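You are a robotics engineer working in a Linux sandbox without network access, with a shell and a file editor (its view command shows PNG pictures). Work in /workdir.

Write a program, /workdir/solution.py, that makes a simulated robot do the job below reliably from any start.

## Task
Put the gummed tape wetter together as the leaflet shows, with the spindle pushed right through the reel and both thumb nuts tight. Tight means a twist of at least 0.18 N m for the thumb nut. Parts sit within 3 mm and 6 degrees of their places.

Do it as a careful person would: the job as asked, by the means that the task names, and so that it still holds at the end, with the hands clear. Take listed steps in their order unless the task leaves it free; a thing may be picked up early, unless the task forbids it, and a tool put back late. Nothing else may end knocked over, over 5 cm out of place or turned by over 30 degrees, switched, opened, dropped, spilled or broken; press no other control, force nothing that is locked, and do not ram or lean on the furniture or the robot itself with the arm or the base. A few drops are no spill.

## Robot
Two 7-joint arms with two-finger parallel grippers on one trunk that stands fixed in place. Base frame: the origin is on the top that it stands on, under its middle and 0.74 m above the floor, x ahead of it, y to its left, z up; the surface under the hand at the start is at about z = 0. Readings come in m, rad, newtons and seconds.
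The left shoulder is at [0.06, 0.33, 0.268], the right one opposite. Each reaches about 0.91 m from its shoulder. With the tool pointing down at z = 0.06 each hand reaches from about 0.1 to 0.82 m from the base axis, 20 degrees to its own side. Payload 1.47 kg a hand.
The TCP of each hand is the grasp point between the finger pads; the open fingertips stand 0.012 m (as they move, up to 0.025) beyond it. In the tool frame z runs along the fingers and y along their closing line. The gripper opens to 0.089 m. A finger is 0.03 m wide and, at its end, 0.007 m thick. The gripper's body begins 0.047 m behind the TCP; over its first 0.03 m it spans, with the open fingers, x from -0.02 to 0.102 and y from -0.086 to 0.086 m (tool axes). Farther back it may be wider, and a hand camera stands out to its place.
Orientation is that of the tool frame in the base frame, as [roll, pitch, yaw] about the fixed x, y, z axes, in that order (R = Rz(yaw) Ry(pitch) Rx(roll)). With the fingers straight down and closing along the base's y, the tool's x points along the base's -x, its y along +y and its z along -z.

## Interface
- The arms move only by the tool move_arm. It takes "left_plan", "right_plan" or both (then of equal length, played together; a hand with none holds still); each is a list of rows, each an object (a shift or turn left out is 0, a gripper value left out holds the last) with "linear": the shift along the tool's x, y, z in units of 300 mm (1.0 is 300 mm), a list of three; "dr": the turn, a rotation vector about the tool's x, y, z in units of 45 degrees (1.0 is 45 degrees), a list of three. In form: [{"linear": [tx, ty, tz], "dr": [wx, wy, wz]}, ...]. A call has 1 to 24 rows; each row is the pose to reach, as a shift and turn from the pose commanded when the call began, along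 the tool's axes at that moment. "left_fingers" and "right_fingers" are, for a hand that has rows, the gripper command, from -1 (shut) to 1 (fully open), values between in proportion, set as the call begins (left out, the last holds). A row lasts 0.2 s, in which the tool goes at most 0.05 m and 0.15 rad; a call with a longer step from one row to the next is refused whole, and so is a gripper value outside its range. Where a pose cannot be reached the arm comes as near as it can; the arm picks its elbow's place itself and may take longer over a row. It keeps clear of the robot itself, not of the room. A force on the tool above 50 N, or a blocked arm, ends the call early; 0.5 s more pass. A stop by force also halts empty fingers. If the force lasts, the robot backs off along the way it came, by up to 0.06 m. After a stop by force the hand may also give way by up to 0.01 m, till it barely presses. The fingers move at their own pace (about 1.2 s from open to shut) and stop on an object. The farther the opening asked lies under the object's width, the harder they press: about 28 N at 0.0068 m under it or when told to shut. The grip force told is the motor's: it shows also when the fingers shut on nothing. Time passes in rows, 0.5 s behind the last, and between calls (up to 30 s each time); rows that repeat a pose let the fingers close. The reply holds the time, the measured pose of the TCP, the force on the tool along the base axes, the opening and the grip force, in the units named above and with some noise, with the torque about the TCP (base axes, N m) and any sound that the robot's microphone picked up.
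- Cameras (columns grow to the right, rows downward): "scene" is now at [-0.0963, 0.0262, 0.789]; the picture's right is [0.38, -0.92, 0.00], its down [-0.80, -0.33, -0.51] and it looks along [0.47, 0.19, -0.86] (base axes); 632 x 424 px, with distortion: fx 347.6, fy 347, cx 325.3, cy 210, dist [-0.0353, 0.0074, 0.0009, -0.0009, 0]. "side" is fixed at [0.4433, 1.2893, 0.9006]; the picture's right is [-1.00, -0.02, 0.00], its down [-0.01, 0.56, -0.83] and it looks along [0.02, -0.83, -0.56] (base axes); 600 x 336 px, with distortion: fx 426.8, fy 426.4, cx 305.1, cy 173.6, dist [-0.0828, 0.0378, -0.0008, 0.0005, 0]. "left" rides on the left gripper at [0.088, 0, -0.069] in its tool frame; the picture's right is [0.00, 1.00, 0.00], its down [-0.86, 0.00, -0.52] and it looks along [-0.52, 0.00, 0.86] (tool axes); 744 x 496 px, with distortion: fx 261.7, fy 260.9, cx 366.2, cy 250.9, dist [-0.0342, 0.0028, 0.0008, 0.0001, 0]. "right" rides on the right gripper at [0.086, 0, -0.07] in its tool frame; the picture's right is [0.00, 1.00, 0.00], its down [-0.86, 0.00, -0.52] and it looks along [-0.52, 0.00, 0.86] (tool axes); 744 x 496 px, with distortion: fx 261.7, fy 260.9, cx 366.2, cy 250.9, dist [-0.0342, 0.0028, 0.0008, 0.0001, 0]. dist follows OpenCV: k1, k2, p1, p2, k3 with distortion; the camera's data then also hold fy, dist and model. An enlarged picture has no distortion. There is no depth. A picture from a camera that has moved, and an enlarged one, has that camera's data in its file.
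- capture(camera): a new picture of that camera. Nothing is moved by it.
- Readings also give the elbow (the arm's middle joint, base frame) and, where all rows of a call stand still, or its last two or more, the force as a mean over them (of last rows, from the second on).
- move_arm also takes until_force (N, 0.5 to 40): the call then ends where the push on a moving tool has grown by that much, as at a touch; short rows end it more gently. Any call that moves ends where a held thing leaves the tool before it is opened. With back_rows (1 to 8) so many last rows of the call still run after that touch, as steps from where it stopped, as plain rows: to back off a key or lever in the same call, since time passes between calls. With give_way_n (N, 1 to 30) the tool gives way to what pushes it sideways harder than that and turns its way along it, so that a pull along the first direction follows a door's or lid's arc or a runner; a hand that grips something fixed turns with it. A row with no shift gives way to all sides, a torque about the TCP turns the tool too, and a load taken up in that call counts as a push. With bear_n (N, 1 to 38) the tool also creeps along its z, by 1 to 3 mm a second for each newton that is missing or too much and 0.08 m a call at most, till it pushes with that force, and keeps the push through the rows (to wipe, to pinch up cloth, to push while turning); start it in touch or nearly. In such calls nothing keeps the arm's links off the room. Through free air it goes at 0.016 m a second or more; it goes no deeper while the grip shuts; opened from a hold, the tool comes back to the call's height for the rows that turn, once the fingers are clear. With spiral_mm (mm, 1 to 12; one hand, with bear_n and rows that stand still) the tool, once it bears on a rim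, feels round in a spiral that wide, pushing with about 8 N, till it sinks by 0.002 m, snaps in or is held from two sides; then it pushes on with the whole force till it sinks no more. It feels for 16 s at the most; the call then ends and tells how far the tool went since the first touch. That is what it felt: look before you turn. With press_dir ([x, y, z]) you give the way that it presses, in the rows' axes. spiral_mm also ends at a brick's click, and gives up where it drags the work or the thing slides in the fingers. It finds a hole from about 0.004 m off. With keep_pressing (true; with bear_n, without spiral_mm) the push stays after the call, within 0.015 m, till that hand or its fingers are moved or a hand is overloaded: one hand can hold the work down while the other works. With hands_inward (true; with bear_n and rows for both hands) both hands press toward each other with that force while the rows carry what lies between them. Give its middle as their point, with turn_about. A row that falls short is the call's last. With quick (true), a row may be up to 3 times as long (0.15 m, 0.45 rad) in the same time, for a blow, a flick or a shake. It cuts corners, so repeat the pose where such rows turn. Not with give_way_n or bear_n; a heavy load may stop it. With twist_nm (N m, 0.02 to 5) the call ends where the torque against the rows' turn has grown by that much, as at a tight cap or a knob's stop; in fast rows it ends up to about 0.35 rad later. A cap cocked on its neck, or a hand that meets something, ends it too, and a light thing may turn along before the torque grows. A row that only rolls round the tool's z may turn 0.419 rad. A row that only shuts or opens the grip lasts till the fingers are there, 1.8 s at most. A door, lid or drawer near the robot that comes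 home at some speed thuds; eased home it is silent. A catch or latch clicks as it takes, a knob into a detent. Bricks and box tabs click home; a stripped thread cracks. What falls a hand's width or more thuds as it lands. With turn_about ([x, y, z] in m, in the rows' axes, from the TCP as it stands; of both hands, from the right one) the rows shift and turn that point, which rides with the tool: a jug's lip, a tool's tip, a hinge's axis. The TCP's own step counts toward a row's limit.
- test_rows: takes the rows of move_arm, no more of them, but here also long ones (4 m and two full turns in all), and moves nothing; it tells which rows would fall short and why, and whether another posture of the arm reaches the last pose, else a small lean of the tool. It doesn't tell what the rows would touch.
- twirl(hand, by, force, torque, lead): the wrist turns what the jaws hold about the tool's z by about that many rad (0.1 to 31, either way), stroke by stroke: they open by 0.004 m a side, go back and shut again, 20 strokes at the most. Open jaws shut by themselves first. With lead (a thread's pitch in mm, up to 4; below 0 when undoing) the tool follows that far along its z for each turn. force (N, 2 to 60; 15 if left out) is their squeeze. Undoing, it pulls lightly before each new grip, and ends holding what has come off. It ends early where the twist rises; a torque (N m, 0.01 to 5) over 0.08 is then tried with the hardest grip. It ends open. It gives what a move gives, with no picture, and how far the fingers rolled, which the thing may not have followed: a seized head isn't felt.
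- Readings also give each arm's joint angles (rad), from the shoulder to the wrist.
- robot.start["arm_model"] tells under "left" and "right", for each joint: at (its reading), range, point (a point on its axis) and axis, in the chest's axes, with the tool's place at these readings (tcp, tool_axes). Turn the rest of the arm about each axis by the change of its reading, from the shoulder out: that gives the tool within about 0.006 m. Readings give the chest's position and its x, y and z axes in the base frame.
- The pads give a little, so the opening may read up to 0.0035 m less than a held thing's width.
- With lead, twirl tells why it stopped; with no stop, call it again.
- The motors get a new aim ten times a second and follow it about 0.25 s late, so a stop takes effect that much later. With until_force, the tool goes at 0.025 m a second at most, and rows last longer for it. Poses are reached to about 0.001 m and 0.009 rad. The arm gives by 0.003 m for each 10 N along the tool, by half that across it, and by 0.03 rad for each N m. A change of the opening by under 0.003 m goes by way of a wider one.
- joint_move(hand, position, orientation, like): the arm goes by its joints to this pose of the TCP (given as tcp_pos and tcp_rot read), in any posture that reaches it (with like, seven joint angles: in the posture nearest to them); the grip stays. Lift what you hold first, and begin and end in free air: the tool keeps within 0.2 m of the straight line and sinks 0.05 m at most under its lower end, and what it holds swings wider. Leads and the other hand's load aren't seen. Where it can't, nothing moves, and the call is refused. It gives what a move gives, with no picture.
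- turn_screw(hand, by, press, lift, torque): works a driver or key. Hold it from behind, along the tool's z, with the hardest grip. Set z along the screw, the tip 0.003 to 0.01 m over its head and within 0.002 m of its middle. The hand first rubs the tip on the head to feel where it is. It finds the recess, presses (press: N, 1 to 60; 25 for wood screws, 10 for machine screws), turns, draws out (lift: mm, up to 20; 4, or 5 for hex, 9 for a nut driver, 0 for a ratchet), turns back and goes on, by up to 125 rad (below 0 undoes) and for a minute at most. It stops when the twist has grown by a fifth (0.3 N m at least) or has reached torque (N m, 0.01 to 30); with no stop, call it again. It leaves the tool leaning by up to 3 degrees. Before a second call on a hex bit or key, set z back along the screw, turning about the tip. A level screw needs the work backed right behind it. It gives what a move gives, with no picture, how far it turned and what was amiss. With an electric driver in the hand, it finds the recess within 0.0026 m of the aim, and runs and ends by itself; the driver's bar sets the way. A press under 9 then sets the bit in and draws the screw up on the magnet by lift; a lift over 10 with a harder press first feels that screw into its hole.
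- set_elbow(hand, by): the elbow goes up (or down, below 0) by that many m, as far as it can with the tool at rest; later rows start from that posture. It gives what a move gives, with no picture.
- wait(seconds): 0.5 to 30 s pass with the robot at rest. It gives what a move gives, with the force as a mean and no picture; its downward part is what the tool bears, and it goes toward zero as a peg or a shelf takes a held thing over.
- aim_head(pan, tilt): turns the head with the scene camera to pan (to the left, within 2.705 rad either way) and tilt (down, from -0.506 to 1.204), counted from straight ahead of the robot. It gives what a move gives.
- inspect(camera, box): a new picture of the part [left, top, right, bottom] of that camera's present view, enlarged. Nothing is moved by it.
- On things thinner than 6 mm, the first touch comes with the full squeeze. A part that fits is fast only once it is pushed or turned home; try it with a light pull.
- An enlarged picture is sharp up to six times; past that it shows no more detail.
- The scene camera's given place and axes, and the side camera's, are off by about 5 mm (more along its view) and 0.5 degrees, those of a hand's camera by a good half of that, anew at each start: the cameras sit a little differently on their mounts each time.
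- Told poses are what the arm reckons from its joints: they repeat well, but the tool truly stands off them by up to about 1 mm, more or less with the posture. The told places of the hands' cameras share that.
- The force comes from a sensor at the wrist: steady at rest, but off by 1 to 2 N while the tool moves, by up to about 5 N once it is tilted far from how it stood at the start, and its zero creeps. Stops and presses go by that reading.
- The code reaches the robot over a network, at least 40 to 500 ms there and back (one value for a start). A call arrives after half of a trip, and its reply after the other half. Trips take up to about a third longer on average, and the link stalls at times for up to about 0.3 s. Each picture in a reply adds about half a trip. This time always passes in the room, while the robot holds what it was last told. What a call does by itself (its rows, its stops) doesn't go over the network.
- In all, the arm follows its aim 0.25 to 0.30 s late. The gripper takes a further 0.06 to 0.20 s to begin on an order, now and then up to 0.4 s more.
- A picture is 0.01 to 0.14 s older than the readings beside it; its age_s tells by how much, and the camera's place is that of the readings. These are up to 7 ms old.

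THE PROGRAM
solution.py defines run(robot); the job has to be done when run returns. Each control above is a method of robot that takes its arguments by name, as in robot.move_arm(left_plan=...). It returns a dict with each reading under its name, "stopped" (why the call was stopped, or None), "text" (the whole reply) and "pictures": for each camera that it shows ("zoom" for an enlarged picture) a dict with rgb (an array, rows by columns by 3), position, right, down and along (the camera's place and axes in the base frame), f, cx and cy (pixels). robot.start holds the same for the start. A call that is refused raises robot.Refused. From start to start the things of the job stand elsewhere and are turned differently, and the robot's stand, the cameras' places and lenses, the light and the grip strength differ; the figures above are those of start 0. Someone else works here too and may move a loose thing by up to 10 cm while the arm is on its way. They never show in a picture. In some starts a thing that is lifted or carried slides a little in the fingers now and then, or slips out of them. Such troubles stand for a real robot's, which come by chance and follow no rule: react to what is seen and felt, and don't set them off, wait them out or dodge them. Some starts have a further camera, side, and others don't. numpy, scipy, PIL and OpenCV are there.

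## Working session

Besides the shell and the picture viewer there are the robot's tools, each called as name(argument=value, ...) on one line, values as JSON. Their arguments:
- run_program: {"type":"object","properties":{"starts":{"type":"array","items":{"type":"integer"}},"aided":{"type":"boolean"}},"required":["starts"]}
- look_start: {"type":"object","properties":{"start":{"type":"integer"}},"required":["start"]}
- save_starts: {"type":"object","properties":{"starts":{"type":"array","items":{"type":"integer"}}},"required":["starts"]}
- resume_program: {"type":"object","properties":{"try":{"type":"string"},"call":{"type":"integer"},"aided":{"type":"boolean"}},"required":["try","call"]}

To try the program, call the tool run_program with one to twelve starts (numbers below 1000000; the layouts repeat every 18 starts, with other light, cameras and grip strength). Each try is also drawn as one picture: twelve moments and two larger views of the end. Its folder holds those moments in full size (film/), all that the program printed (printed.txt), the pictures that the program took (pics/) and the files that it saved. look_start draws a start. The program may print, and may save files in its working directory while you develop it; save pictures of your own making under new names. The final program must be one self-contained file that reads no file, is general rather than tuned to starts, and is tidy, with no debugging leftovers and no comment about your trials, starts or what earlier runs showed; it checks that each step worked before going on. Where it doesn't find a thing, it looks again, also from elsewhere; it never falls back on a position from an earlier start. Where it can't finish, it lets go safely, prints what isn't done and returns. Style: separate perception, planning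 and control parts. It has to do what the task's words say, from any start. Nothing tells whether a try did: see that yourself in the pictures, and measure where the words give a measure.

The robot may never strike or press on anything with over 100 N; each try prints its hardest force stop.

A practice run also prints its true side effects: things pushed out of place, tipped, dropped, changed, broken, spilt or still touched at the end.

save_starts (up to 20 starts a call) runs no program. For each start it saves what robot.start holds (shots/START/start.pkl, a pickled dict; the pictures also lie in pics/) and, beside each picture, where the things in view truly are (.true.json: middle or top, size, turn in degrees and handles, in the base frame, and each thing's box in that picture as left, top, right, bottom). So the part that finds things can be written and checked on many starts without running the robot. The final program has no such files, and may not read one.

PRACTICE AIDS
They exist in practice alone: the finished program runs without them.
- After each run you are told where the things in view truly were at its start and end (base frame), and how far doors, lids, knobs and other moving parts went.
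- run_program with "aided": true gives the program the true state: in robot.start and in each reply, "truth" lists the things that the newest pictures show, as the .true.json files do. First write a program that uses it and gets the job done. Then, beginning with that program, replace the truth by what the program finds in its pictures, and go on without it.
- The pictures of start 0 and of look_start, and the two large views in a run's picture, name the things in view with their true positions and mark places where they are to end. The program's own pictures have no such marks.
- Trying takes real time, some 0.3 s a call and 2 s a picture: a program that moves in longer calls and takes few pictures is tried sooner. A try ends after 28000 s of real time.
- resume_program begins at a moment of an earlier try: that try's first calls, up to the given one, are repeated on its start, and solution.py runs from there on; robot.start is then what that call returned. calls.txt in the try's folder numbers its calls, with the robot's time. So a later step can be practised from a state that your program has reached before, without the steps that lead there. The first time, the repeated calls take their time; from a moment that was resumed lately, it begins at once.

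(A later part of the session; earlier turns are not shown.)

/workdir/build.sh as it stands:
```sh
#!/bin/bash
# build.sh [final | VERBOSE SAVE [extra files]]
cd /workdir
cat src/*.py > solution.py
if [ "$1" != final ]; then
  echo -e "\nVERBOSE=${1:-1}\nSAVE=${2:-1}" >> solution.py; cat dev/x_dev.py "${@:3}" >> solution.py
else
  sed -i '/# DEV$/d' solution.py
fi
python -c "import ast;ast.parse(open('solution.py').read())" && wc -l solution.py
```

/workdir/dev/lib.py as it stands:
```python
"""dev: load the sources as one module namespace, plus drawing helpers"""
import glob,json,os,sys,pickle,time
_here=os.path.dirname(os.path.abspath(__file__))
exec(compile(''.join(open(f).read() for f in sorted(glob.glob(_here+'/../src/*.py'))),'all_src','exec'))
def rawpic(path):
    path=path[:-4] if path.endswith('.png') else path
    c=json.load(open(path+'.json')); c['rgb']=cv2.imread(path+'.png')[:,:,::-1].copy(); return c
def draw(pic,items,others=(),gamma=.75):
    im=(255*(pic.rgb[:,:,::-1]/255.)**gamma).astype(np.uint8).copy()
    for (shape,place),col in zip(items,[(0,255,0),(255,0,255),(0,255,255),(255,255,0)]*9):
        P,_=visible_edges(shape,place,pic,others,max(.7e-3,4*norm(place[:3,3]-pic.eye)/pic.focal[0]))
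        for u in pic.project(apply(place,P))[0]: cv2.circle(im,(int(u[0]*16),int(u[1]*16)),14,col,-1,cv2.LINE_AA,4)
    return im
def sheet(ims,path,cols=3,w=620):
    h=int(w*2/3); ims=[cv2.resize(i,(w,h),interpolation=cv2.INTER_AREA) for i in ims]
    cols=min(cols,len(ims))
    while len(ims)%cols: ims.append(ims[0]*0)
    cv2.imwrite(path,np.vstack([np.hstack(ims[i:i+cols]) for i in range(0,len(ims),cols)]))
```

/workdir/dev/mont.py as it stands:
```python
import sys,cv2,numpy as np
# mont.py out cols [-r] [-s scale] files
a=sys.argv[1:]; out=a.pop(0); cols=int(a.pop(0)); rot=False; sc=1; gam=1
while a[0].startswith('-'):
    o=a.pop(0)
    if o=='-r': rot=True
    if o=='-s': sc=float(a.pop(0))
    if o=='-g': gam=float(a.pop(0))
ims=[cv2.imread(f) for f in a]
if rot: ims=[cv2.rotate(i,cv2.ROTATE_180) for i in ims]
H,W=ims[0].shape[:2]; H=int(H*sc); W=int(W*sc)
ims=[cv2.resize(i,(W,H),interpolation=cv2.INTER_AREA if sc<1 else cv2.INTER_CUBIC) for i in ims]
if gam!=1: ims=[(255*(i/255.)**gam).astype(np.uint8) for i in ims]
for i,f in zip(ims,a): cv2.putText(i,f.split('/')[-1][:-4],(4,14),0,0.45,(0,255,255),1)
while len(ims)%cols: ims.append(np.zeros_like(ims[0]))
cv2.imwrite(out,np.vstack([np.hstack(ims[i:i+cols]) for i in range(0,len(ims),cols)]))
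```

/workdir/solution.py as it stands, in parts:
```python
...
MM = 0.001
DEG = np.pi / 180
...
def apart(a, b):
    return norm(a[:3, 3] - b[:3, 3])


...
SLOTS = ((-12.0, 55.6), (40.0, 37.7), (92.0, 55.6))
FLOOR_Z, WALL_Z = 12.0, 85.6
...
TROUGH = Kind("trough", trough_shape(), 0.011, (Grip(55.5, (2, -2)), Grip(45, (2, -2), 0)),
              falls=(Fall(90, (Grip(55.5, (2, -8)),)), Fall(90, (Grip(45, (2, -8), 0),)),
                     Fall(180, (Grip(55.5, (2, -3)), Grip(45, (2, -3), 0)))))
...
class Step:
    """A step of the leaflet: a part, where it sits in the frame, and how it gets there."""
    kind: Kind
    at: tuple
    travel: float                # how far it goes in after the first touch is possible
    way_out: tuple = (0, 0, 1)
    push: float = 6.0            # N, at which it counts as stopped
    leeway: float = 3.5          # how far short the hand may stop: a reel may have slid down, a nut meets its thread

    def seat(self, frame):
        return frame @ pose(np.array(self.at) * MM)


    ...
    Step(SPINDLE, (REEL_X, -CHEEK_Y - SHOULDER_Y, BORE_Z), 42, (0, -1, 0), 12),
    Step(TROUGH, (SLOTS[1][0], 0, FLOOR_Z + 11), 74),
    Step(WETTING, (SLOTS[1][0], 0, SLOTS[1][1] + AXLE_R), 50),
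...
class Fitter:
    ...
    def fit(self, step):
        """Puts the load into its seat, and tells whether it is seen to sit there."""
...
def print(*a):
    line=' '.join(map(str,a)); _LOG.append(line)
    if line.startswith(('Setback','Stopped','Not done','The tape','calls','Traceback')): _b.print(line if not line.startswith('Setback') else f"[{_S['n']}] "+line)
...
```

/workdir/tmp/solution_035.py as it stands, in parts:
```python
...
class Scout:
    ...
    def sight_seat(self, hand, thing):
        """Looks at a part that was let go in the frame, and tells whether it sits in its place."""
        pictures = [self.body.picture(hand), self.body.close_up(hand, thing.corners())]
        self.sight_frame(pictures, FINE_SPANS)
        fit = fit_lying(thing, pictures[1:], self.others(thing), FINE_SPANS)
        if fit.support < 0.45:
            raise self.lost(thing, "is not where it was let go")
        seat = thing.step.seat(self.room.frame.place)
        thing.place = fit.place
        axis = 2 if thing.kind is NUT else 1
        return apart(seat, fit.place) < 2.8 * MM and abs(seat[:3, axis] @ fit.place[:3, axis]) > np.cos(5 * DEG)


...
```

```bash
cd /workdir; cp tmp/src_035/*.py src/; python - <<'E'
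import glob
def rep(old,new):
    hits=[p for p in glob.glob('src/*.py') if old in open(p).read()]
    assert len(hits)==1,(old,hits)
    s=open(hits[0]).read(); assert s.count(old)==1
    open(hits[0],'w').write(s.replace(old,new))
rep('''    leeway: float = 3.5          # how far short the hand may stop: a reel may have slid down, a nut meets its thread
''','''    leeway: float = 3.5          # how far short the hand may stop: a part may have slid down, a nut meets its thread
    tolerance: float = 2.8       # how far off its seat the part may seem; a trough on a rib is only a little off
''')
rep("Step(TROUGH, (SLOTS[1][0], 0, FLOOR_Z + 11), 74),","Step(TROUGH, (SLOTS[1][0], 0, FLOOR_Z + 11), 74, leeway=5, tolerance=2),")
rep('''        return apart(seat, fit.place) < 2.8 * MM and abs(seat[:3, axis] @ fit.place[:3, axis]) > np.cos(5 * DEG)
''','''        square = abs(seat[:3, axis] @ fit.place[:3, axis]) > np.cos(5 * DEG)
        return square and apart(seat, fit.place) < thing.step.tolerance * MM
''')
E
./build.sh final; diff tmp/solution_035.py solution.py; awk 'length>120' solution.py | wc -l; grep -c "DEV" solution.py; sed -n 82,87p solution.py; cp solution.py tmp/solution_038.py; rm -rf tmp/src_038; cp -r src tmp/src_038; (cd dev; OMP_NUM_THREADS=1 timeout 200 python dry.py 3 2>&1 | tail -4)
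```

```text
2315 solution.py
425c425,426
<     leeway: float = 3.5          # how far short the hand may stop: a reel may have slid down, a nut meets its thread
---
>     leeway: float = 3.5          # how far short the hand may stop: a part may have slid down, a nut meets its thread
>     tolerance: float = 2.8       # how far off its seat the part may seem; a trough on a rib is only a little off
434c435
<     Step(TROUGH, (SLOTS[1][0], 0, FLOOR_Z + 11), 74),
---
>     Step(TROUGH, (SLOTS[1][0], 0, FLOOR_Z + 11), 74, leeway=5, tolerance=2),
2044c2045,2046
<         return apart(seat, fit.place) < 2.8 * MM and abs(seat[:3, axis] @ fit.place[:3, axis]) > np.cos(5 * DEG)
---
>         square = abs(seat[:3, axis] @ fit.place[:3, axis]) > np.cos(5 * DEG)
>         return square and apart(seat, fit.place) < thing.step.tolerance * MM
0
0


def apart(a, b):
    return norm(a[:3, 3] - b[:3, 3])


    The tape wetter is together, and both thumb nuts are tight.
3 {'swings': 64, 'span': 29.4, 'carry': 7.31, 'high': 0.34, 'pics': 23, 'explore': [(4, 1.0)], 'strokes': [[-0.0, 2.4], [-0.0, 2.4]]} cpu 51
102 MB
```

run_program(starts=[102,104,105,106,108,110,111,112,113,115,116,117])

```text
start 102: the program ran to its end; ended at 679 s after 423 calls; force stops 0; side effects: none; picture: runs/038_start102/film.png
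truly, at the start (base frame, m): tape wetter frame middle [0.341, 0.167, 0.048], turned -44.0 degrees; gummed tape reel middle [0.642, 0.508, 0.068], turned -115.0 degrees; reel spindle middle [0.515, 0.171, 0.013], turned -92.0 degrees; water trough middle [0.465, 0.4, 0.011], turned 70.0 degrees; wetting roller middle [0.204, -0.142, 0.02], turned 69.0 degrees; guide roller middle [0.175, 0.002, 0.031], turned -133.0 degrees; pressure roller middle [0.109, 0.184, 0.012], turned -36.0 degrees; guide roller middle [0.097, -0.082, 0.031], turned -133.0 degrees; tear bar middle [0.28, -0.06, 0.005], turned 33.0 degrees; thumb nut middle [0.216, 0.139, 0.008], turned 55.0 degrees; thumb nut middle [0.131, 0.085, 0.008], turned -105.0 degrees; leaflet middle [0.579, -0.002, 0.133], turned -135.0 degrees; reel holder middle [0.631, 0.484, 0.02], turned -115.0 degrees; roller rack middle [0.16, -0.014, 0.018], turned -133.0 degrees
truly, at the end (base frame, m): tape wetter frame middle [0.341, 0.167, 0.048], turned -44.0 degrees; gummed tape reel middle [0.264, 0.245, 0.074], turned 136.0 degrees; reel spindle middle [0.25, 0.231, 0.074], turned -44.0 degrees; water trough middle [0.371, 0.139, 0.023], turned -44.0 degrees; wetting roller middle [0.37, 0.14, 0.042], turned -44.0 degrees; guide roller middle [0.333, 0.175, 0.06], turned -44.0 degrees; pressure roller middle [0.37, 0.139, 0.074], turned -44.0 degrees; guide roller middle [0.408, 0.103, 0.06], turned 136.0 degrees; tear bar middle [0.447, 0.065, 0.054], turned -44.0 degrees; thumb nut middle [0.425, 0.042, 0.066], turned -51.0 degrees; thumb nut middle [0.468, 0.087, 0.066], turned -90.0 degrees; leaflet middle [0.579, -0.002, 0.133], turned -135.0 degrees; reel holder middle [0.631, 0.484, 0.02], turned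 -115.0 degrees
The tape wetter is together, and both thumb nuts are tight.

start 104: the program ran to its end; ended at 1018 s after 497 calls; force stops 0; side effects: none; picture: runs/038_start104/film.png
truly, at the start (base frame, m): tape wetter frame middle [0.447, 0.113, 0.048], turned 34.0 degrees; gummed tape reel middle [0.696, 0.334, 0.068], turned -155.0 degrees; reel spindle middle [0.447, 0.415, 0.013], turned 71.0 degrees; water trough middle [0.271, 0.165, 0.011], turned -38.0 degrees; wetting roller middle [0.097, -0.036, 0.02], turned -49.0 degrees; guide roller middle [0.172, -0.084, 0.031], turned -130.0 degrees; pressure roller middle [0.287, -0.096, 0.012], turned -19.0 degrees; guide roller middle [0.099, -0.173, 0.031], turned -130.0 degrees; tear bar middle [0.307, 0.346, 0.005], turned 141.0 degrees; thumb nut middle [0.233, 0.08, 0.008], turned 75.0 degrees; thumb nut middle [0.186, 0.051, 0.008], turned -6.0 degrees; leaflet middle [0.574, -0.06, 0.133], turned -131.0 degrees; reel holder middle [0.672, 0.323, 0.02], turned -155.0 degrees
truly, at the end (base frame, m): tape wetter frame middle [0.447, 0.113, 0.048], turned 34.0 degrees; gummed tape reel middle [0.355, 0.052, 0.074], turned 34.0 degrees; reel spindle middle [0.367, 0.036, 0.074], turned 34.0 degrees; water trough middle [0.48, 0.136, 0.023], turned 34.0 degrees; wetting roller middle [0.48, 0.136, 0.042], turned -146.0 degrees; guide roller middle [0.437, 0.107, 0.06], turned -146.0 degrees; pressure roller middle [0.48, 0.136, 0.074], turned 34.0 degrees; guide roller middle [0.522, 0.166, 0.06], turned 35.0 degrees; tear bar middle [0.569, 0.196, 0.054], turned 35.0 degrees; thumb nut middle [0.586, 0.17, 0.066], turned -11.0 degrees; thumb nut middle [0.551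, 0.222, 0.066], turned 151.0 degrees; reel holder middle [0.672, 0.323, 0.02], turned -155.0 degrees; leaflet middle [0.574, -0.06, 0.133], turned -131.0 degrees
Setback: the wetting roller is not where it was.
Setback: the guide roller has slipped out of the fingers.
The tape wetter is together, and both thumb nuts are tight.

start 105: the program ran to its end; ended at 697 s after 440 calls; force stops 0; side effects: none; picture: runs/038_start105/film.png
truly, at the start (base frame, m): tape wetter frame middle [0.411, 0.223, 0.048], turned -131.0 degrees; gummed tape reel middle [0.734, 0.403, 0.068], turned -146.0 degrees; reel spindle middle [0.699, 0.255, 0.013], turned 64.0 degrees; water trough middle [0.535, 0.456, 0.011], turned 66.0 degrees; wetting roller middle [0.221, 0.279, 0.02], turned 6.0 degrees; guide roller middle [0.299, -0.06, 0.031], turned -132.0 degrees; pressure roller middle [0.054, -0.173, 0.012], turned -7.0 degrees; guide roller middle [0.223, -0.146, 0.031], turned -132.0 degrees; tear bar middle [0.349, 0.393, 0.005], turned -175.0 degrees; thumb nut middle [0.142, 0.157, 0.008], turned 164.0 degrees; thumb nut middle [0.163, -0.008, 0.008], turned 153.0 degrees; leaflet middle [0.593, 0.001, 0.133], turned -135.0 degrees; roller rack middle [0.285, -0.076, 0.018], turned -132.0 degrees
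truly, at the end (base frame, m): tape wetter frame middle [0.411, 0.223, 0.048], turned -131.0 degrees; gummed tape reel middle [0.484, 0.305, 0.074], turned -131.0 degrees; reel spindle middle [0.469, 0.318, 0.075], turned 49.0 degrees; water trough middle [0.385, 0.192, 0.023], turned 49.0 degrees; wetting roller middle [0.384, 0.193, 0.042], turned -130.0 degrees; guide roller middle [0.351, 0.153, 0.06], turned -131.0 degrees; pressure roller middle [0.384, 0.193, 0.074], turned -131.0 degrees; guide roller middle [0.419, 0.232, 0.06], turned -131.0 degrees; tear bar middle [0.316, 0.111, 0.054], turned 49.0 degrees; thumb nut middle [0.291, 0.132, 0.066], turned 97.0 degrees; thumb nut middle [0.338, 0.091, 0.066], turned -101.0 degrees; leaflet middle [0.593, 0.001, 0.133], turned -135.0 degrees; roller rack middle [0.285, -0.076, 0.018], turned -132.0 degrees; taped trimmings bundle middle [0.255, -0.396, 0.016], turned -135.0 degrees
The tape wetter is together, and both thumb nuts are tight.

start 106: the program ran to its end; ended at 977 s after 466 calls; force stops 0; side effects: none; picture: runs/038_start106/film.png
truly, at the start (base frame, m): tape wetter frame middle [0.408, 0.142, 0.048], turned -136.0 degrees; gummed tape reel middle [0.731, 0.324, 0.068], turned -109.0 degrees; reel spindle middle [0.617, 0.357, 0.013], turned 136.0 degrees; water trough middle [0.377, 0.334, 0.011], turned 128.0 degrees; wetting roller middle [0.172, -0.255, 0.02], turned 7.0 degrees; guide roller middle [0.351, -0.085, 0.031], turned -133.0 degrees; pressure roller middle [0.218, 0.13, 0.012], turned -15.0 degrees; guide roller middle [0.272, -0.169, 0.031], turned -133.0 degrees; tear bar middle [0.283, 0.191, 0.005], turned -116.0 degrees; thumb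 nut middle [0.182, 0.294, 0.008], turned 6.0 degrees; thumb nut middle [0.162, 0.046, 0.008], turned -174.0 degrees; leaflet middle [0.593, -0.07, 0.133], turned -135.0 degrees; roller rack middle [0.336, -0.1, 0.018], turned -133.0 degrees
truly, at the end (base frame, m): tape wetter frame middle [0.408, 0.142, 0.048], turned -136.0 degrees; gummed tape reel middle [0.488, 0.217, 0.074], turned 44.0 degrees; reel spindle middle [0.475, 0.231, 0.074], turned 44.0 degrees; water trough middle [0.378, 0.115, 0.023], turned 44.0 degrees; wetting roller middle [0.379, 0.115, 0.042], turned 44.0 degrees; guide roller middle [0.341, 0.079, 0.06], turned -136.0 degrees; pressure roller middle [0.378, 0.114, 0.074], turned -136.0 degrees; guide roller middle [0.417, 0.15, 0.06], turned -136.0 degrees; tear bar middle [0.302, 0.041, 0.054], turned -136.0 degrees; thumb nut middle [0.323, 0.018, 0.066], turned -131.0 degrees; thumb nut middle [0.28, 0.062, 0.066], turned -42.0 degrees; leaflet middle [0.593, -0.07, 0.133], turned -135.0 degrees; roller rack middle [0.336, -0.101, 0.018], turned -133.0 degrees; reel holder middle [0.723, 0.3, 0.02], turned -109.0 degrees
Setback: the spindle is not where it was.
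The tape wetter is together, and both thumb nuts are tight.

start 108: the program ran to its end; ended at 743 s after 437 calls; force stops 0; side effects: none; picture: runs/038_start108/film.png
truly, at the start (base frame, m): tape wetter frame middle [0.51, 0.117, 0.048], turned -131.0 degrees; gummed tape reel middle [0.72, 0.432, 0.068], turned -161.0 degrees; reel spindle middle [0.684, 0.348, 0.016], turned 25.0 degrees; water trough middle [0.48, 0.301, 0.011], turned -4.0 degrees; wetting roller middle [0.375, -0.138, 0.02], turned 148.0 degrees; guide roller middle [0.174, -0.048, 0.031], turned -144.0 degrees; pressure roller middle [0.235, 0.05, 0.012], turned 72.0 degrees; guide roller middle [0.081, -0.115, 0.031], turned -144.0 degrees; tear bar middle [0.325, 0.235, 0.005], turned 72.0 degrees; thumb nut middle [0.249, 0.314, 0.008], turned -43.0 degrees; thumb nut middle [0.18, 0.188, 0.008], turned -148.0 degrees; leaflet middle [0.627, -0.017, 0.133], turned -135.0 degrees; roller rack middle [0.157, -0.061, 0.018], turned -144.0 degrees
truly, at the end (base frame, m): tape wetter frame middle [0.51, 0.117, 0.048], turned -131.0 degrees; gummed tape reel middle [0.583, 0.199, 0.074], turned -131.0 degrees; reel spindle middle [0.568, 0.212, 0.074], turned -131.0 degrees; water trough middle [0.485, 0.086, 0.023], turned -131.0 degrees; wetting roller middle [0.484, 0.087, 0.042], turned -131.0 degrees; guide roller middle [0.518, 0.126, 0.06], turned -130.0 degrees; pressure roller middle [0.484, 0.086, 0.074], turned 49.0 degrees; guide roller middle [0.45, 0.047, 0.06], turned -131.0 degrees; tear bar middle [0.416, 0.005, 0.054], turned 49.0 degrees; thumb nut middle [0.438, -0.015, 0.066], turned 67.0 degrees; thumb nut middle [0.391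, 0.025, 0.066], turned 172.0 degrees; leaflet middle [0.627, -0.017, 0.133], turned -135.0 degrees; roller rack middle [0.156, -0.061, 0.018], turned -144.0 degrees; taped trimmings bundle middle [0.29, -0.431, 0.016], turned -135.0 degrees
The tape wetter is together, and both thumb nuts are tight.

start 110: the program ran to its end; ended at 715 s after 439 calls; force stops 0; side effects: none; picture: runs/038_start110/film.png
truly, at the start (base frame, m): tape wetter frame middle [0.387, 0.043, 0.048], turned -134.0 degrees; gummed tape reel middle [0.629, 0.45, 0.068], turned -154.0 degrees; reel spindle middle [0.703, 0.336, 0.013], turned -56.0 degrees; water trough middle [0.329, 0.244, 0.011], turned -19.0 degrees; wetting roller middle [0.192, 0.256, 0.02], turned -59.0 degrees; guide roller middle [0.154, -0.011, 0.031], turned -128.0 degrees; pressure roller middle [0.035, -0.168, 0.012], turned -37.0 degrees; guide roller middle [0.083, -0.101, 0.031], turned -128.0 degrees; tear bar middle [0.193, -0.136, 0.005], turned -106.0 degrees; thumb nut middle [0.232, 0.129, 0.008], turned 7.0 degrees; thumb nut middle [0.285, 0.105, 0.008], turned 30.0 degrees; leaflet middle [0.572, -0.005, 0.133], turned -135.0 degrees; roller rack middle [0.141, -0.028, 0.018], turned -128.0 degrees
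truly, at the end (base frame, m): tape wetter frame middle [0.387, 0.043, 0.048], turned -134.0 degrees; gummed tape reel middle [0.465, 0.121, 0.074], turned -134.0 degrees; reel spindle middle [0.45, 0.135, 0.074], turned -134.0 degrees; water trough middle [0.358, 0.015, 0.023], turned -134.0 degrees; wetting roller middle [0.359, 0.014, 0.042], turned 45.0 degrees; guide roller middle [0.395, 0.052, 0.06], turned -134.0 degrees; pressure roller middle [0.359, 0.015, 0.074], turned 46.0 degrees; guide roller middle [0.323, -0.023, 0.06], turned -134.0 degrees; tear bar middle [0.284, -0.063, 0.054], turned -134.0 degrees; thumb nut middle [0.262, -0.041, 0.066], turned -37.0 degrees; thumb nut middle [0.306, -0.084, 0.066], turned 165.0 degrees; leaflet middle [0.572, -0.005, 0.133], turned -135.0 degrees; roller rack middle [0.14, -0.029, 0.018], turned -128.0 degrees; taped trimmings bundle middle [0.255, -0.396, 0.016], turned -135.0 degrees; reel holder middle [0.606, 0.439, 0.02], turned -154.0 degrees
The tape wetter is together, and both thumb nuts are tight.

start 111: the program ran to its end; ended at 712 s after 427 calls; force stops 0; side effects: none; picture: runs/038_start111/film.png
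truly, at the start (base frame, m): tape wetter frame middle [0.317, -0.174, 0.048], turned -48.0 degrees; gummed tape reel middle [0.147, 0.115, 0.068], turned -33.0 degrees; reel spindle middle [0.061, -0.085, 0.013], turned -74.0 degrees; water trough middle [0.38, -0.057, 0.011], turned 32.0 degrees; wetting roller middle [0.685, -0.602, 0.02], turned -142.0 degrees; guide roller middle [0.559, -0.421, 0.031], turned -70.0 degrees; pressure roller middle [0.746, -0.425, 0.012], turned 98.0 degrees; guide roller middle [0.599, -0.529, 0.031], turned -70.0 degrees; tear bar middle [0.197, -0.211, 0.005], turned 30.0 degrees; thumb nut middle [0.334, -0.372, 0.008], turned 78.0 degrees; thumb nut middle [0.326, -0.448, 0.008], turned 30.0 degrees; leaflet middle [0.556, 0.023, 0.133], turned -47.0 degrees; roller rack middle [0.567, -0.441, 0.018], turned -70.0 degrees; reel holder middle [0.169, 0.101, 0.02], turned -33.0 degrees
truly, at the end (base frame, m): tape wetter frame middle [0.317, -0.174, 0.048], turned -48.0 degrees; gummed tape reel middle [0.245, -0.091, 0.074], turned -48.0 degrees; reel spindle middle [0.23, -0.104, 0.074], turned -48.0 degrees; water trough middle [0.344, -0.204, 0.023], turned 132.0 degrees; wetting roller middle [0.345, -0.203, 0.042], turned -48.0 degrees; guide roller middle [0.309, -0.165, 0.06], turned -48.0 degrees; pressure roller middle [0.344, -0.203, 0.074], turned 132.0 degrees; guide roller middle [0.378, -0.242, 0.06], turned -48.0 degrees; tear bar middle [0.415, -0.284, 0.054], turned -48.0 degrees; thumb nut middle [0.438, -0.262, 0.066], turned -36.0 degrees; thumb nut middle [0.392, -0.304, 0.066], turned 132.0 degrees; roller rack middle [0.567, -0.442, 0.018], turned -70.0 degrees; leaflet middle [0.556, 0.023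, 0.133], turned -47.0 degrees
The tape wetter is together, and both thumb nuts are tight.

start 112: the program ran to its end; ended at 780 s after 466 calls; force stops 0; side effects: none; picture: runs/038_start112/film.png
truly, at the start (base frame, m): tape wetter frame middle [0.392, -0.126, 0.048], turned -40.0 degrees; gummed tape reel middle [0.147, 0.108, 0.068], turned -28.0 degrees; reel spindle middle [0.14, -0.012, 0.013], turned -135.0 degrees; water trough middle [0.249, -0.161, 0.011], turned 86.0 degrees; wetting roller middle [0.653, -0.332, 0.02], turned 86.0 degrees; guide roller middle [0.566, -0.446, 0.031], turned -85.0 degrees; pressure roller middle [0.345, -0.413, 0.012], turned 163.0 degrees; guide roller middle [0.576, -0.561, 0.031], turned -85.0 degrees; tear bar middle [0.122, -0.112, 0.005], turned -8.0 degrees; thumb nut middle [0.233, -0.361, 0.008], turned -18.0 degrees; thumb nut middle [0.328, -0.457, 0.008], turned -173.0 degrees; leaflet middle [0.632, -0.071, 0.133], turned -46.0 degrees; roller rack middle [0.568, -0.468, 0.018], turned -85.0 degrees; reel holder middle [0.17, 0.096, 0.02], turned -28.0 degrees
truly, at the end (base frame, m): tape wetter frame middle [0.392, -0.126, 0.048], turned -40.0 degrees; gummed tape reel middle [0.309, -0.053, 0.074], turned -40.0 degrees; reel spindle middle [0.296, -0.068, 0.074], turned -40.0 degrees; water trough middle [0.422, -0.152, 0.023], turned 140.0 degrees; wetting roller middle [0.422, -0.151, 0.042], turned 140.0 degrees; guide roller middle [0.462, -0.185, 0.06], turned -40.0 degrees; pressure roller middle [0.423, -0.152, 0.074], turned 140.0 degrees; guide roller middle [0.383, -0.118, 0.06], turned -40.0 degrees; tear bar middle [0.505, -0.22, 0.054], turned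 -41.0 degrees; thumb nut middle [0.524, -0.197, 0.066], turned 93.0 degrees; thumb nut middle [0.484, -0.244, 0.066], turned 88.0 degrees; roller rack middle [0.568, -0.469, 0.018], turned -85.0 degrees
Setback: the guide roller is not where it was.
The tape wetter is together, and both thumb nuts are tight.

start 113: the program ran to its end; ended at 740 s after 438 calls; force stops 0; side effects: none; picture: runs/038_start113/film.png
truly, at the start (base frame, m): tape wetter frame middle [0.457, -0.15, 0.048], turned -38.0 degrees; gummed tape reel middle [0.135, 0.068, 0.068], turned -53.0 degrees; reel spindle middle [0.255, 0.008, 0.017], turned 126.0 degrees; water trough middle [0.357, -0.339, 0.011], turned -161.0 degrees; wetting roller middle [0.753, -0.294, 0.02], turned -70.0 degrees; guide roller middle [0.62, -0.412, 0.031], turned -37.0 degrees; pressure roller middle [0.769, -0.528, 0.012], turned -65.0 degrees; guide roller middle [0.711, -0.482, 0.031], turned -37.0 degrees; tear bar middle [0.232, -0.306, 0.005], turned 177.0 degrees; thumb nut middle [0.428, -0.305, 0.008], turned 173.0 degrees; thumb nut middle [0.374, -0.416, 0.008], turned -173.0 degrees; leaflet middle [0.605, 0.012, 0.133], turned -49.0 degrees; roller rack middle [0.637, -0.425, 0.018], turned -37.0 degrees
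truly, at the end (base frame, m): tape wetter frame middle [0.457, -0.15, 0.048], turned -38.0 degrees; gummed tape reel middle [0.372, -0.081, 0.074], turned -38.0 degrees; reel spindle middle [0.36, -0.096, 0.074], turned -38.0 degrees; water trough middle [0.49, -0.174, 0.023], turned 142.0 degrees; wetting roller middle [0.489, -0.174, 0.042], turned -38.0 degrees; guide roller middle [0.448, -0.142, 0.06], turned -38.0 degrees; pressure roller middle [0.489, -0.173, 0.074], turned 142.0 degrees; guide roller middle [0.531, -0.206, 0.06], turned -38.0 degrees; tear bar middle [0.574, -0.239, 0.054], turned -38.0 degrees; thumb nut middle [0.555, -0.264, 0.066], turned 132.0 degrees; thumb nut middle [0.593, -0.215, 0.066], turned -33.0 degrees; leaflet middle [0.605, 0.012, 0.133], turned -49.0 degrees; roller rack middle [0.638, -0.426, 0.018], turned -37.0 degrees
The tape wetter is together, and both thumb nuts are tight.

start 115: the program ran to its end; ended at 708 s after 450 calls; force stops 0; side effects: none; picture: runs/038_start115/film.png
truly, at the start (base frame, m): tape wetter frame middle [0.4, 0.202, 0.048], turned -135.0 degrees; gummed tape reel middle [0.58, 0.559, 0.068], turned -110.0 degrees; reel spindle middle [0.419, 0.62, 0.013], turned -50.0 degrees; water trough middle [0.346, 0.324, 0.011], turned 43.0 degrees; wetting roller middle [0.429, 0.082, 0.02], turned 87.0 degrees; guide roller middle [0.149, -0.023, 0.031], turned -146.0 degrees; pressure roller middle [0.14, 0.201, 0.012], turned 91.0 degrees; guide roller middle [0.054, -0.088, 0.031], turned -146.0 degrees; tear bar middle [0.182, 0.274, 0.005], turned 16.0 degrees; thumb nut middle [0.246, 0.223, 0.008], turned 172.0 degrees; thumb nut middle [0.224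, 0.083, 0.008], turned -27.0 degrees; leaflet middle [0.611, 0.03, 0.133], turned -136.0 degrees; reel holder middle [0.571, 0.534, 0.02], turned -110.0 degrees
truly, at the end (base frame, m): tape wetter frame middle [0.399, 0.201, 0.048], turned -135.0 degrees; gummed tape reel middle [0.479, 0.278, 0.074], turned -135.0 degrees; reel spindle middle [0.464, 0.292, 0.074], turned 45.0 degrees; water trough middle [0.371, 0.172, 0.023], turned -135.0 degrees; wetting roller middle [0.371, 0.173, 0.042], turned 45.0 degrees; guide roller middle [0.408, 0.21, 0.06], turned -135.0 degrees; pressure roller middle [0.372, 0.173, 0.074], turned 45.0 degrees; guide roller middle [0.334, 0.136, 0.06], turned -135.0 degrees; tear bar middle [0.295, 0.098, 0.054], turned 45.0 degrees; thumb nut middle [0.274, 0.119, 0.066], turned -18.0 degrees; thumb nut middle [0.317, 0.075, 0.066], turned -131.0 degrees; reel holder middle [0.571, 0.534, 0.02], turned -110.0 degrees; leaflet middle [0.611, 0.03, 0.133], turned -136.0 degrees
Setback: the spindle has slipped out of the fingers.
The tape wetter is together, and both thumb nuts are tight.

start 116: the program ran to its end; ended at 717 s after 431 calls; force stops 0; side effects: none; picture: runs/038_start116/film.png
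truly, at the start (base frame, m): tape wetter frame middle [0.304, -0.275, 0.048], turned 37.0 degrees; gummed tape reel middle [0.194, 0.089, 0.068], turned -45.0 degrees; reel spindle middle [0.367, 0.083, 0.013], turned 175.0 degrees; water trough middle [0.183, -0.155, 0.011], turned -135.0 degrees; wetting roller middle [0.773, -0.423, 0.02], turned -106.0 degrees; guide roller middle [0.572, -0.481, 0.031], turned -25.0 degrees; pressure roller middle [0.308, -0.452, 0.012], turned -151.0 degrees; guide roller middle [0.676, -0.53, 0.031], turned -25.0 degrees; tear bar middle [0.538, -0.233, 0.005], turned 94.0 degrees; thumb nut middle [0.382, -0.399, 0.008], turned -70.0 degrees; thumb nut middle [0.485, -0.38, 0.008], turned -148.0 degrees; roller rack middle [0.591, -0.49, 0.018], turned -25.0 degrees; reel holder middle [0.212, 0.071, 0.02], turned -45.0 degrees; leaflet middle [0.659, -0.072, 0.133], turned -56.0 degrees
truly, at the end (base frame, m): tape wetter frame middle [0.304, -0.275, 0.048], turned 37.0 degrees; gummed tape reel middle [0.216, -0.34, 0.074], turned 37.0 degrees; reel spindle middle [0.228, -0.356, 0.074], turned 37.0 degrees; water trough middle [0.336, -0.251, 0.023], turned -143.0 degrees; wetting roller middle [0.336, -0.251, 0.042], turned -143.0 degrees; guide roller middle [0.295, -0.282, 0.06], turned 37.0 degrees; pressure roller middle [0.336, -0.251, 0.074], turned 37.0 degrees; guide roller middle [0.378, -0.219, 0.06], turned 37.0 degrees; tear bar middle [0.421, -0.185, 0.054], turned -143.0 degrees; thumb nut middle [0.44, -0.211, 0.066], turned -124.0 degrees; thumb nut middle [0.402, -0.161, 0.066], turned -170.0 degrees; leaflet middle [0.659, -0.072, 0.133], turned -56.0 degrees; roller rack middle [0.592, -0.491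, 0.018], turned -25.0 degrees; reel holder middle [0.212, 0.071, 0.02], turned -45.0 degrees
Setback: the reel cannot be taken where it seems to be.
The tape wetter is together, and both thumb nuts are tight.

start 117: the program ran to its end; ended at 850 s after 468 calls; force stops 0; side effects: none; picture: runs/038_start117/film.png
truly, at the start (base frame, m): tape wetter frame middle [0.364, 0.123, 0.048], turned 43.0 degrees; gummed tape reel middle [0.714, 0.355, 0.068], turned -142.0 degrees; reel spindle middle [0.512, 0.359, 0.013], turned 63.0 degrees; water trough middle [0.534, 0.111, 0.011], turned -90.0 degrees; wetting roller middle [0.342, -0.103, 0.02], turned -119.0 degrees; guide roller middle [0.161, -0.122, 0.031], turned -157.0 degrees; pressure roller middle [0.222, 0.083, 0.012], turned 159.0 degrees; guide roller middle [0.055, -0.167, 0.031], turned -157.0 degrees; tear bar middle [0.186, 0.289, 0.005], turned -173.0 degrees; thumb nut middle [0.213, 0.197, 0.008], turned -26.0 degrees; thumb nut middle [0.148, 0.116, 0.008], turned -16.0 degrees; leaflet middle [0.602, -0.059, 0.133], turned -135.0 degrees
truly, at the end (base frame, m): tape wetter frame middle [0.364, 0.123, 0.048], turned 43.0 degrees; gummed tape reel middle [0.283, 0.049, 0.074], turned 43.0 degrees; reel spindle middle [0.296, 0.035, 0.074], turned 43.0 degrees; water trough middle [0.394, 0.151, 0.023], turned 43.0 degrees; wetting roller middle [0.393, 0.151, 0.042], turned -137.0 degrees; guide roller middle [0.355, 0.114, 0.06], turned -137.0 degrees; pressure roller middle [0.393, 0.15, 0.074], turned 43.0 degrees; guide roller middle [0.432, 0.186, 0.06], turned 43.0 degrees; tear bar middle [0.471, 0.224, 0.054], turned -137.0 degrees; thumb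 nut middle [0.493, 0.201, 0.066], turned -180.0 degrees; thumb nut middle [0.45, 0.246, 0.066], turned 0.0 degrees; reel holder middle [0.693, 0.339, 0.02], turned -142.0 degrees; leaflet middle [0.602, -0.059, 0.133], turned -135.0 degrees
The tape wetter is together, and both thumb nuts are tight.
```

```bash
cd /workdir; cat > tmp/chk38.py <<'E'
import numpy as np
# frame x,y,yaw ; reel, spindle, trough, wetting, guide, pressure, guide, bar, nut, nut (true end places, mm)
D={
102:((341,167,-44),[(264,245,74),(250,231,74),(371,139,23),(370,140,42),(333,175,60),(370,139,74),(408,103,60),(447,65,54),(425,42,66),(468,87,66)]),
104:((447,113,34),[(355,52,74),(367,36,74),(480,136,23),(480,136,42),(437,107,60),(480,136,74),(522,166,60),(569,196,54),(586,170,66),(551,222,66)]),
105:((411,223,-131),[(484,305,74),(469,318,75),(385,192,23),(384,193,42),(351,153,60),(384,193,74),(419,232,60),(316,111,54),(291,132,66),(338,91,66)]),
106:((408,142,-136),[(488,217,74),(475,231,74),(378,115,23),(379,115,42),(341,79,60),(378,114,74),(417,150,60),(302,41,54),(323,18,66),(280,62,66)]),
108:((510,117,-131),[(583,199,74),(568,212,74),(485,86,23),(484,87,42),(518,126,60),(484,86,74),(450,47,60),(416,5,54),(438,-15,66),(391,25,66)]),
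110:((387,43,-134),[(465,121,74),(450,135,74),(358,15,23),(359,14,42),(395,52,60),(359,15,74),(323,-23,60),(284,-63,54),(262,-41,66),(306,-84,66)]),
111:((317,-174,-48),[(245,-91,74),(230,-104,74),(344,-204,23),(345,-203,42),(309,-165,60),(344,-203,74),(378,-242,60),(415,-284,54),(438,-262,66),(392,-304,66)]),
112:((392,-126,-40),[(309,-53,74),(296,-68,74),(422,-152,23),(422,-151,42),(462,-185,60),(423,-152,74),(383,-118,60),(505,-220,54),(524,-197,66),(484,-244,66)]),
113:((457,-150,-38),[(372,-81,74),(360,-96,74),(490,-174,23),(489,-174,42),(448,-142,60),(489,-173,74),(531,-206,60),(574,-239,54),(555,-264,66),(593,-215,66)]),
115:((399,201,-135),[(479,278,74),(464,292,74),(371,172,23),(371,173,42),(408,210,60),(372,173,74),(334,136,60),(295,98,54),(274,119,66),(317,75,66)]),
116:((304,-275,37),[(216,-340,74),(228,-356,74),(336,-251,23),(336,-251,42),(295,-282,60),(336,-251,74),(378,-219,60),(421,-185,54),(440,-211,66),(402,-161,66)]),
117:((364,123,43),[(283,49,74),(296,35,74),(394,151,23),(393,151,42),(355,114,60),(393,150,74),(432,186,60),(471,224,54),(493,201,66),(450,246,66)])}
S=[[(-110.2,0,75)],[(-110.2,-18,75)],[(40,0,23)],[(40,0,41.5)],[(-12,0,59.4),(92,0,59.4)],[(40,0,73.5)],[(-12,0,59.4),(92,0,59.4)],[(147,0,54)],[(147,31,66),(147,-31,66)],[(147,31,66),(147,-31,66)]]
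for n,((x,y,a),P) in D.items():
    c,s=np.cos(np.radians(a)),np.sin(np.radians(a)); R=np.array([[c,s,0],[-s,c,0],[0,0,1]])
    L=(np.array(P)-(x,y,0))@R.T
    print(n,[round(float(min(np.linalg.norm(l-t) for t in T)),1) for l,T in zip(L,S)])
E
python tmp/chk38.py; F=""; for s in 102 104 105 106 108 110 111 112 113 115 116 117; do f=$(ls runs/038_start$s/pics/*_{left,right}.png | sort -t/ -k4 -n | tail -1); cp $f tmp/end$s.png; F="$F tmp/end$s.png"; done; python dev/mont.py tmp/m38.png 4 $F;  F=""; for s in 102 104 105 106 108 110 111 112 113 115 116 117; do cp runs/038_start$s/film/11_*.png tmp/fin$s.png; F="$F tmp/fin$s.png"; done; python dev/mont.py tmp/m38b.png 4 $F; cmp solution.py runs/038_start102/solution.py && echo same file
```

```text
102 [2.9, 1.3, 1.2, 1.0, 0.9, 0.6, 1.0, 0.3, 0.6, 0.3]
104 [1.3, 1.7, 0.7, 0.8, 0.9, 0.8, 2.1, 0.8, 0.5, 1.2]
105 [1.7, 0.7, 0.8, 0.9, 0.9, 0.9, 0.6, 1.8, 0.4, 0.7]
106 [2.0, 1.1, 1.5, 1.0, 1.4, 1.3, 0.8, 1.1, 0.9, 0.7]
108 [1.7, 1.2, 1.5, 0.6, 0.6, 1.0, 0.9, 2.7, 1.3, 1.6]
110 [2.2, 1.2, 1.4, 0.6, 0.8, 0.9, 0.6, 0.9, 0.6, 1.2]
111 [2.3, 1.0, 0.4, 1.5, 0.6, 0.9, 0.9, 0.8, 0.6, 0.3]
112 [2.8, 1.4, 0.7, 1.1, 0.8, 0.7, 0.7, 0.6, 0.6, 0.7]
113 [2.4, 1.4, 1.6, 0.9, 1.0, 1.8, 1.7, 1.9, 1.6, 1.5]
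115 [2.5, 1.1, 0.8, 0.6, 0.9, 1.4, 0.6, 0.9, 0.9, 0.1]
116 [1.7, 1.6, 0.1, 0.5, 0.9, 0.5, 1.0, 1.6, 0.3, 1.1]
117 [1.6, 1.1, 1.0, 0.9, 1.0, 0.6, 1.0, 0.9, 0.5, 0.4]
same file
```

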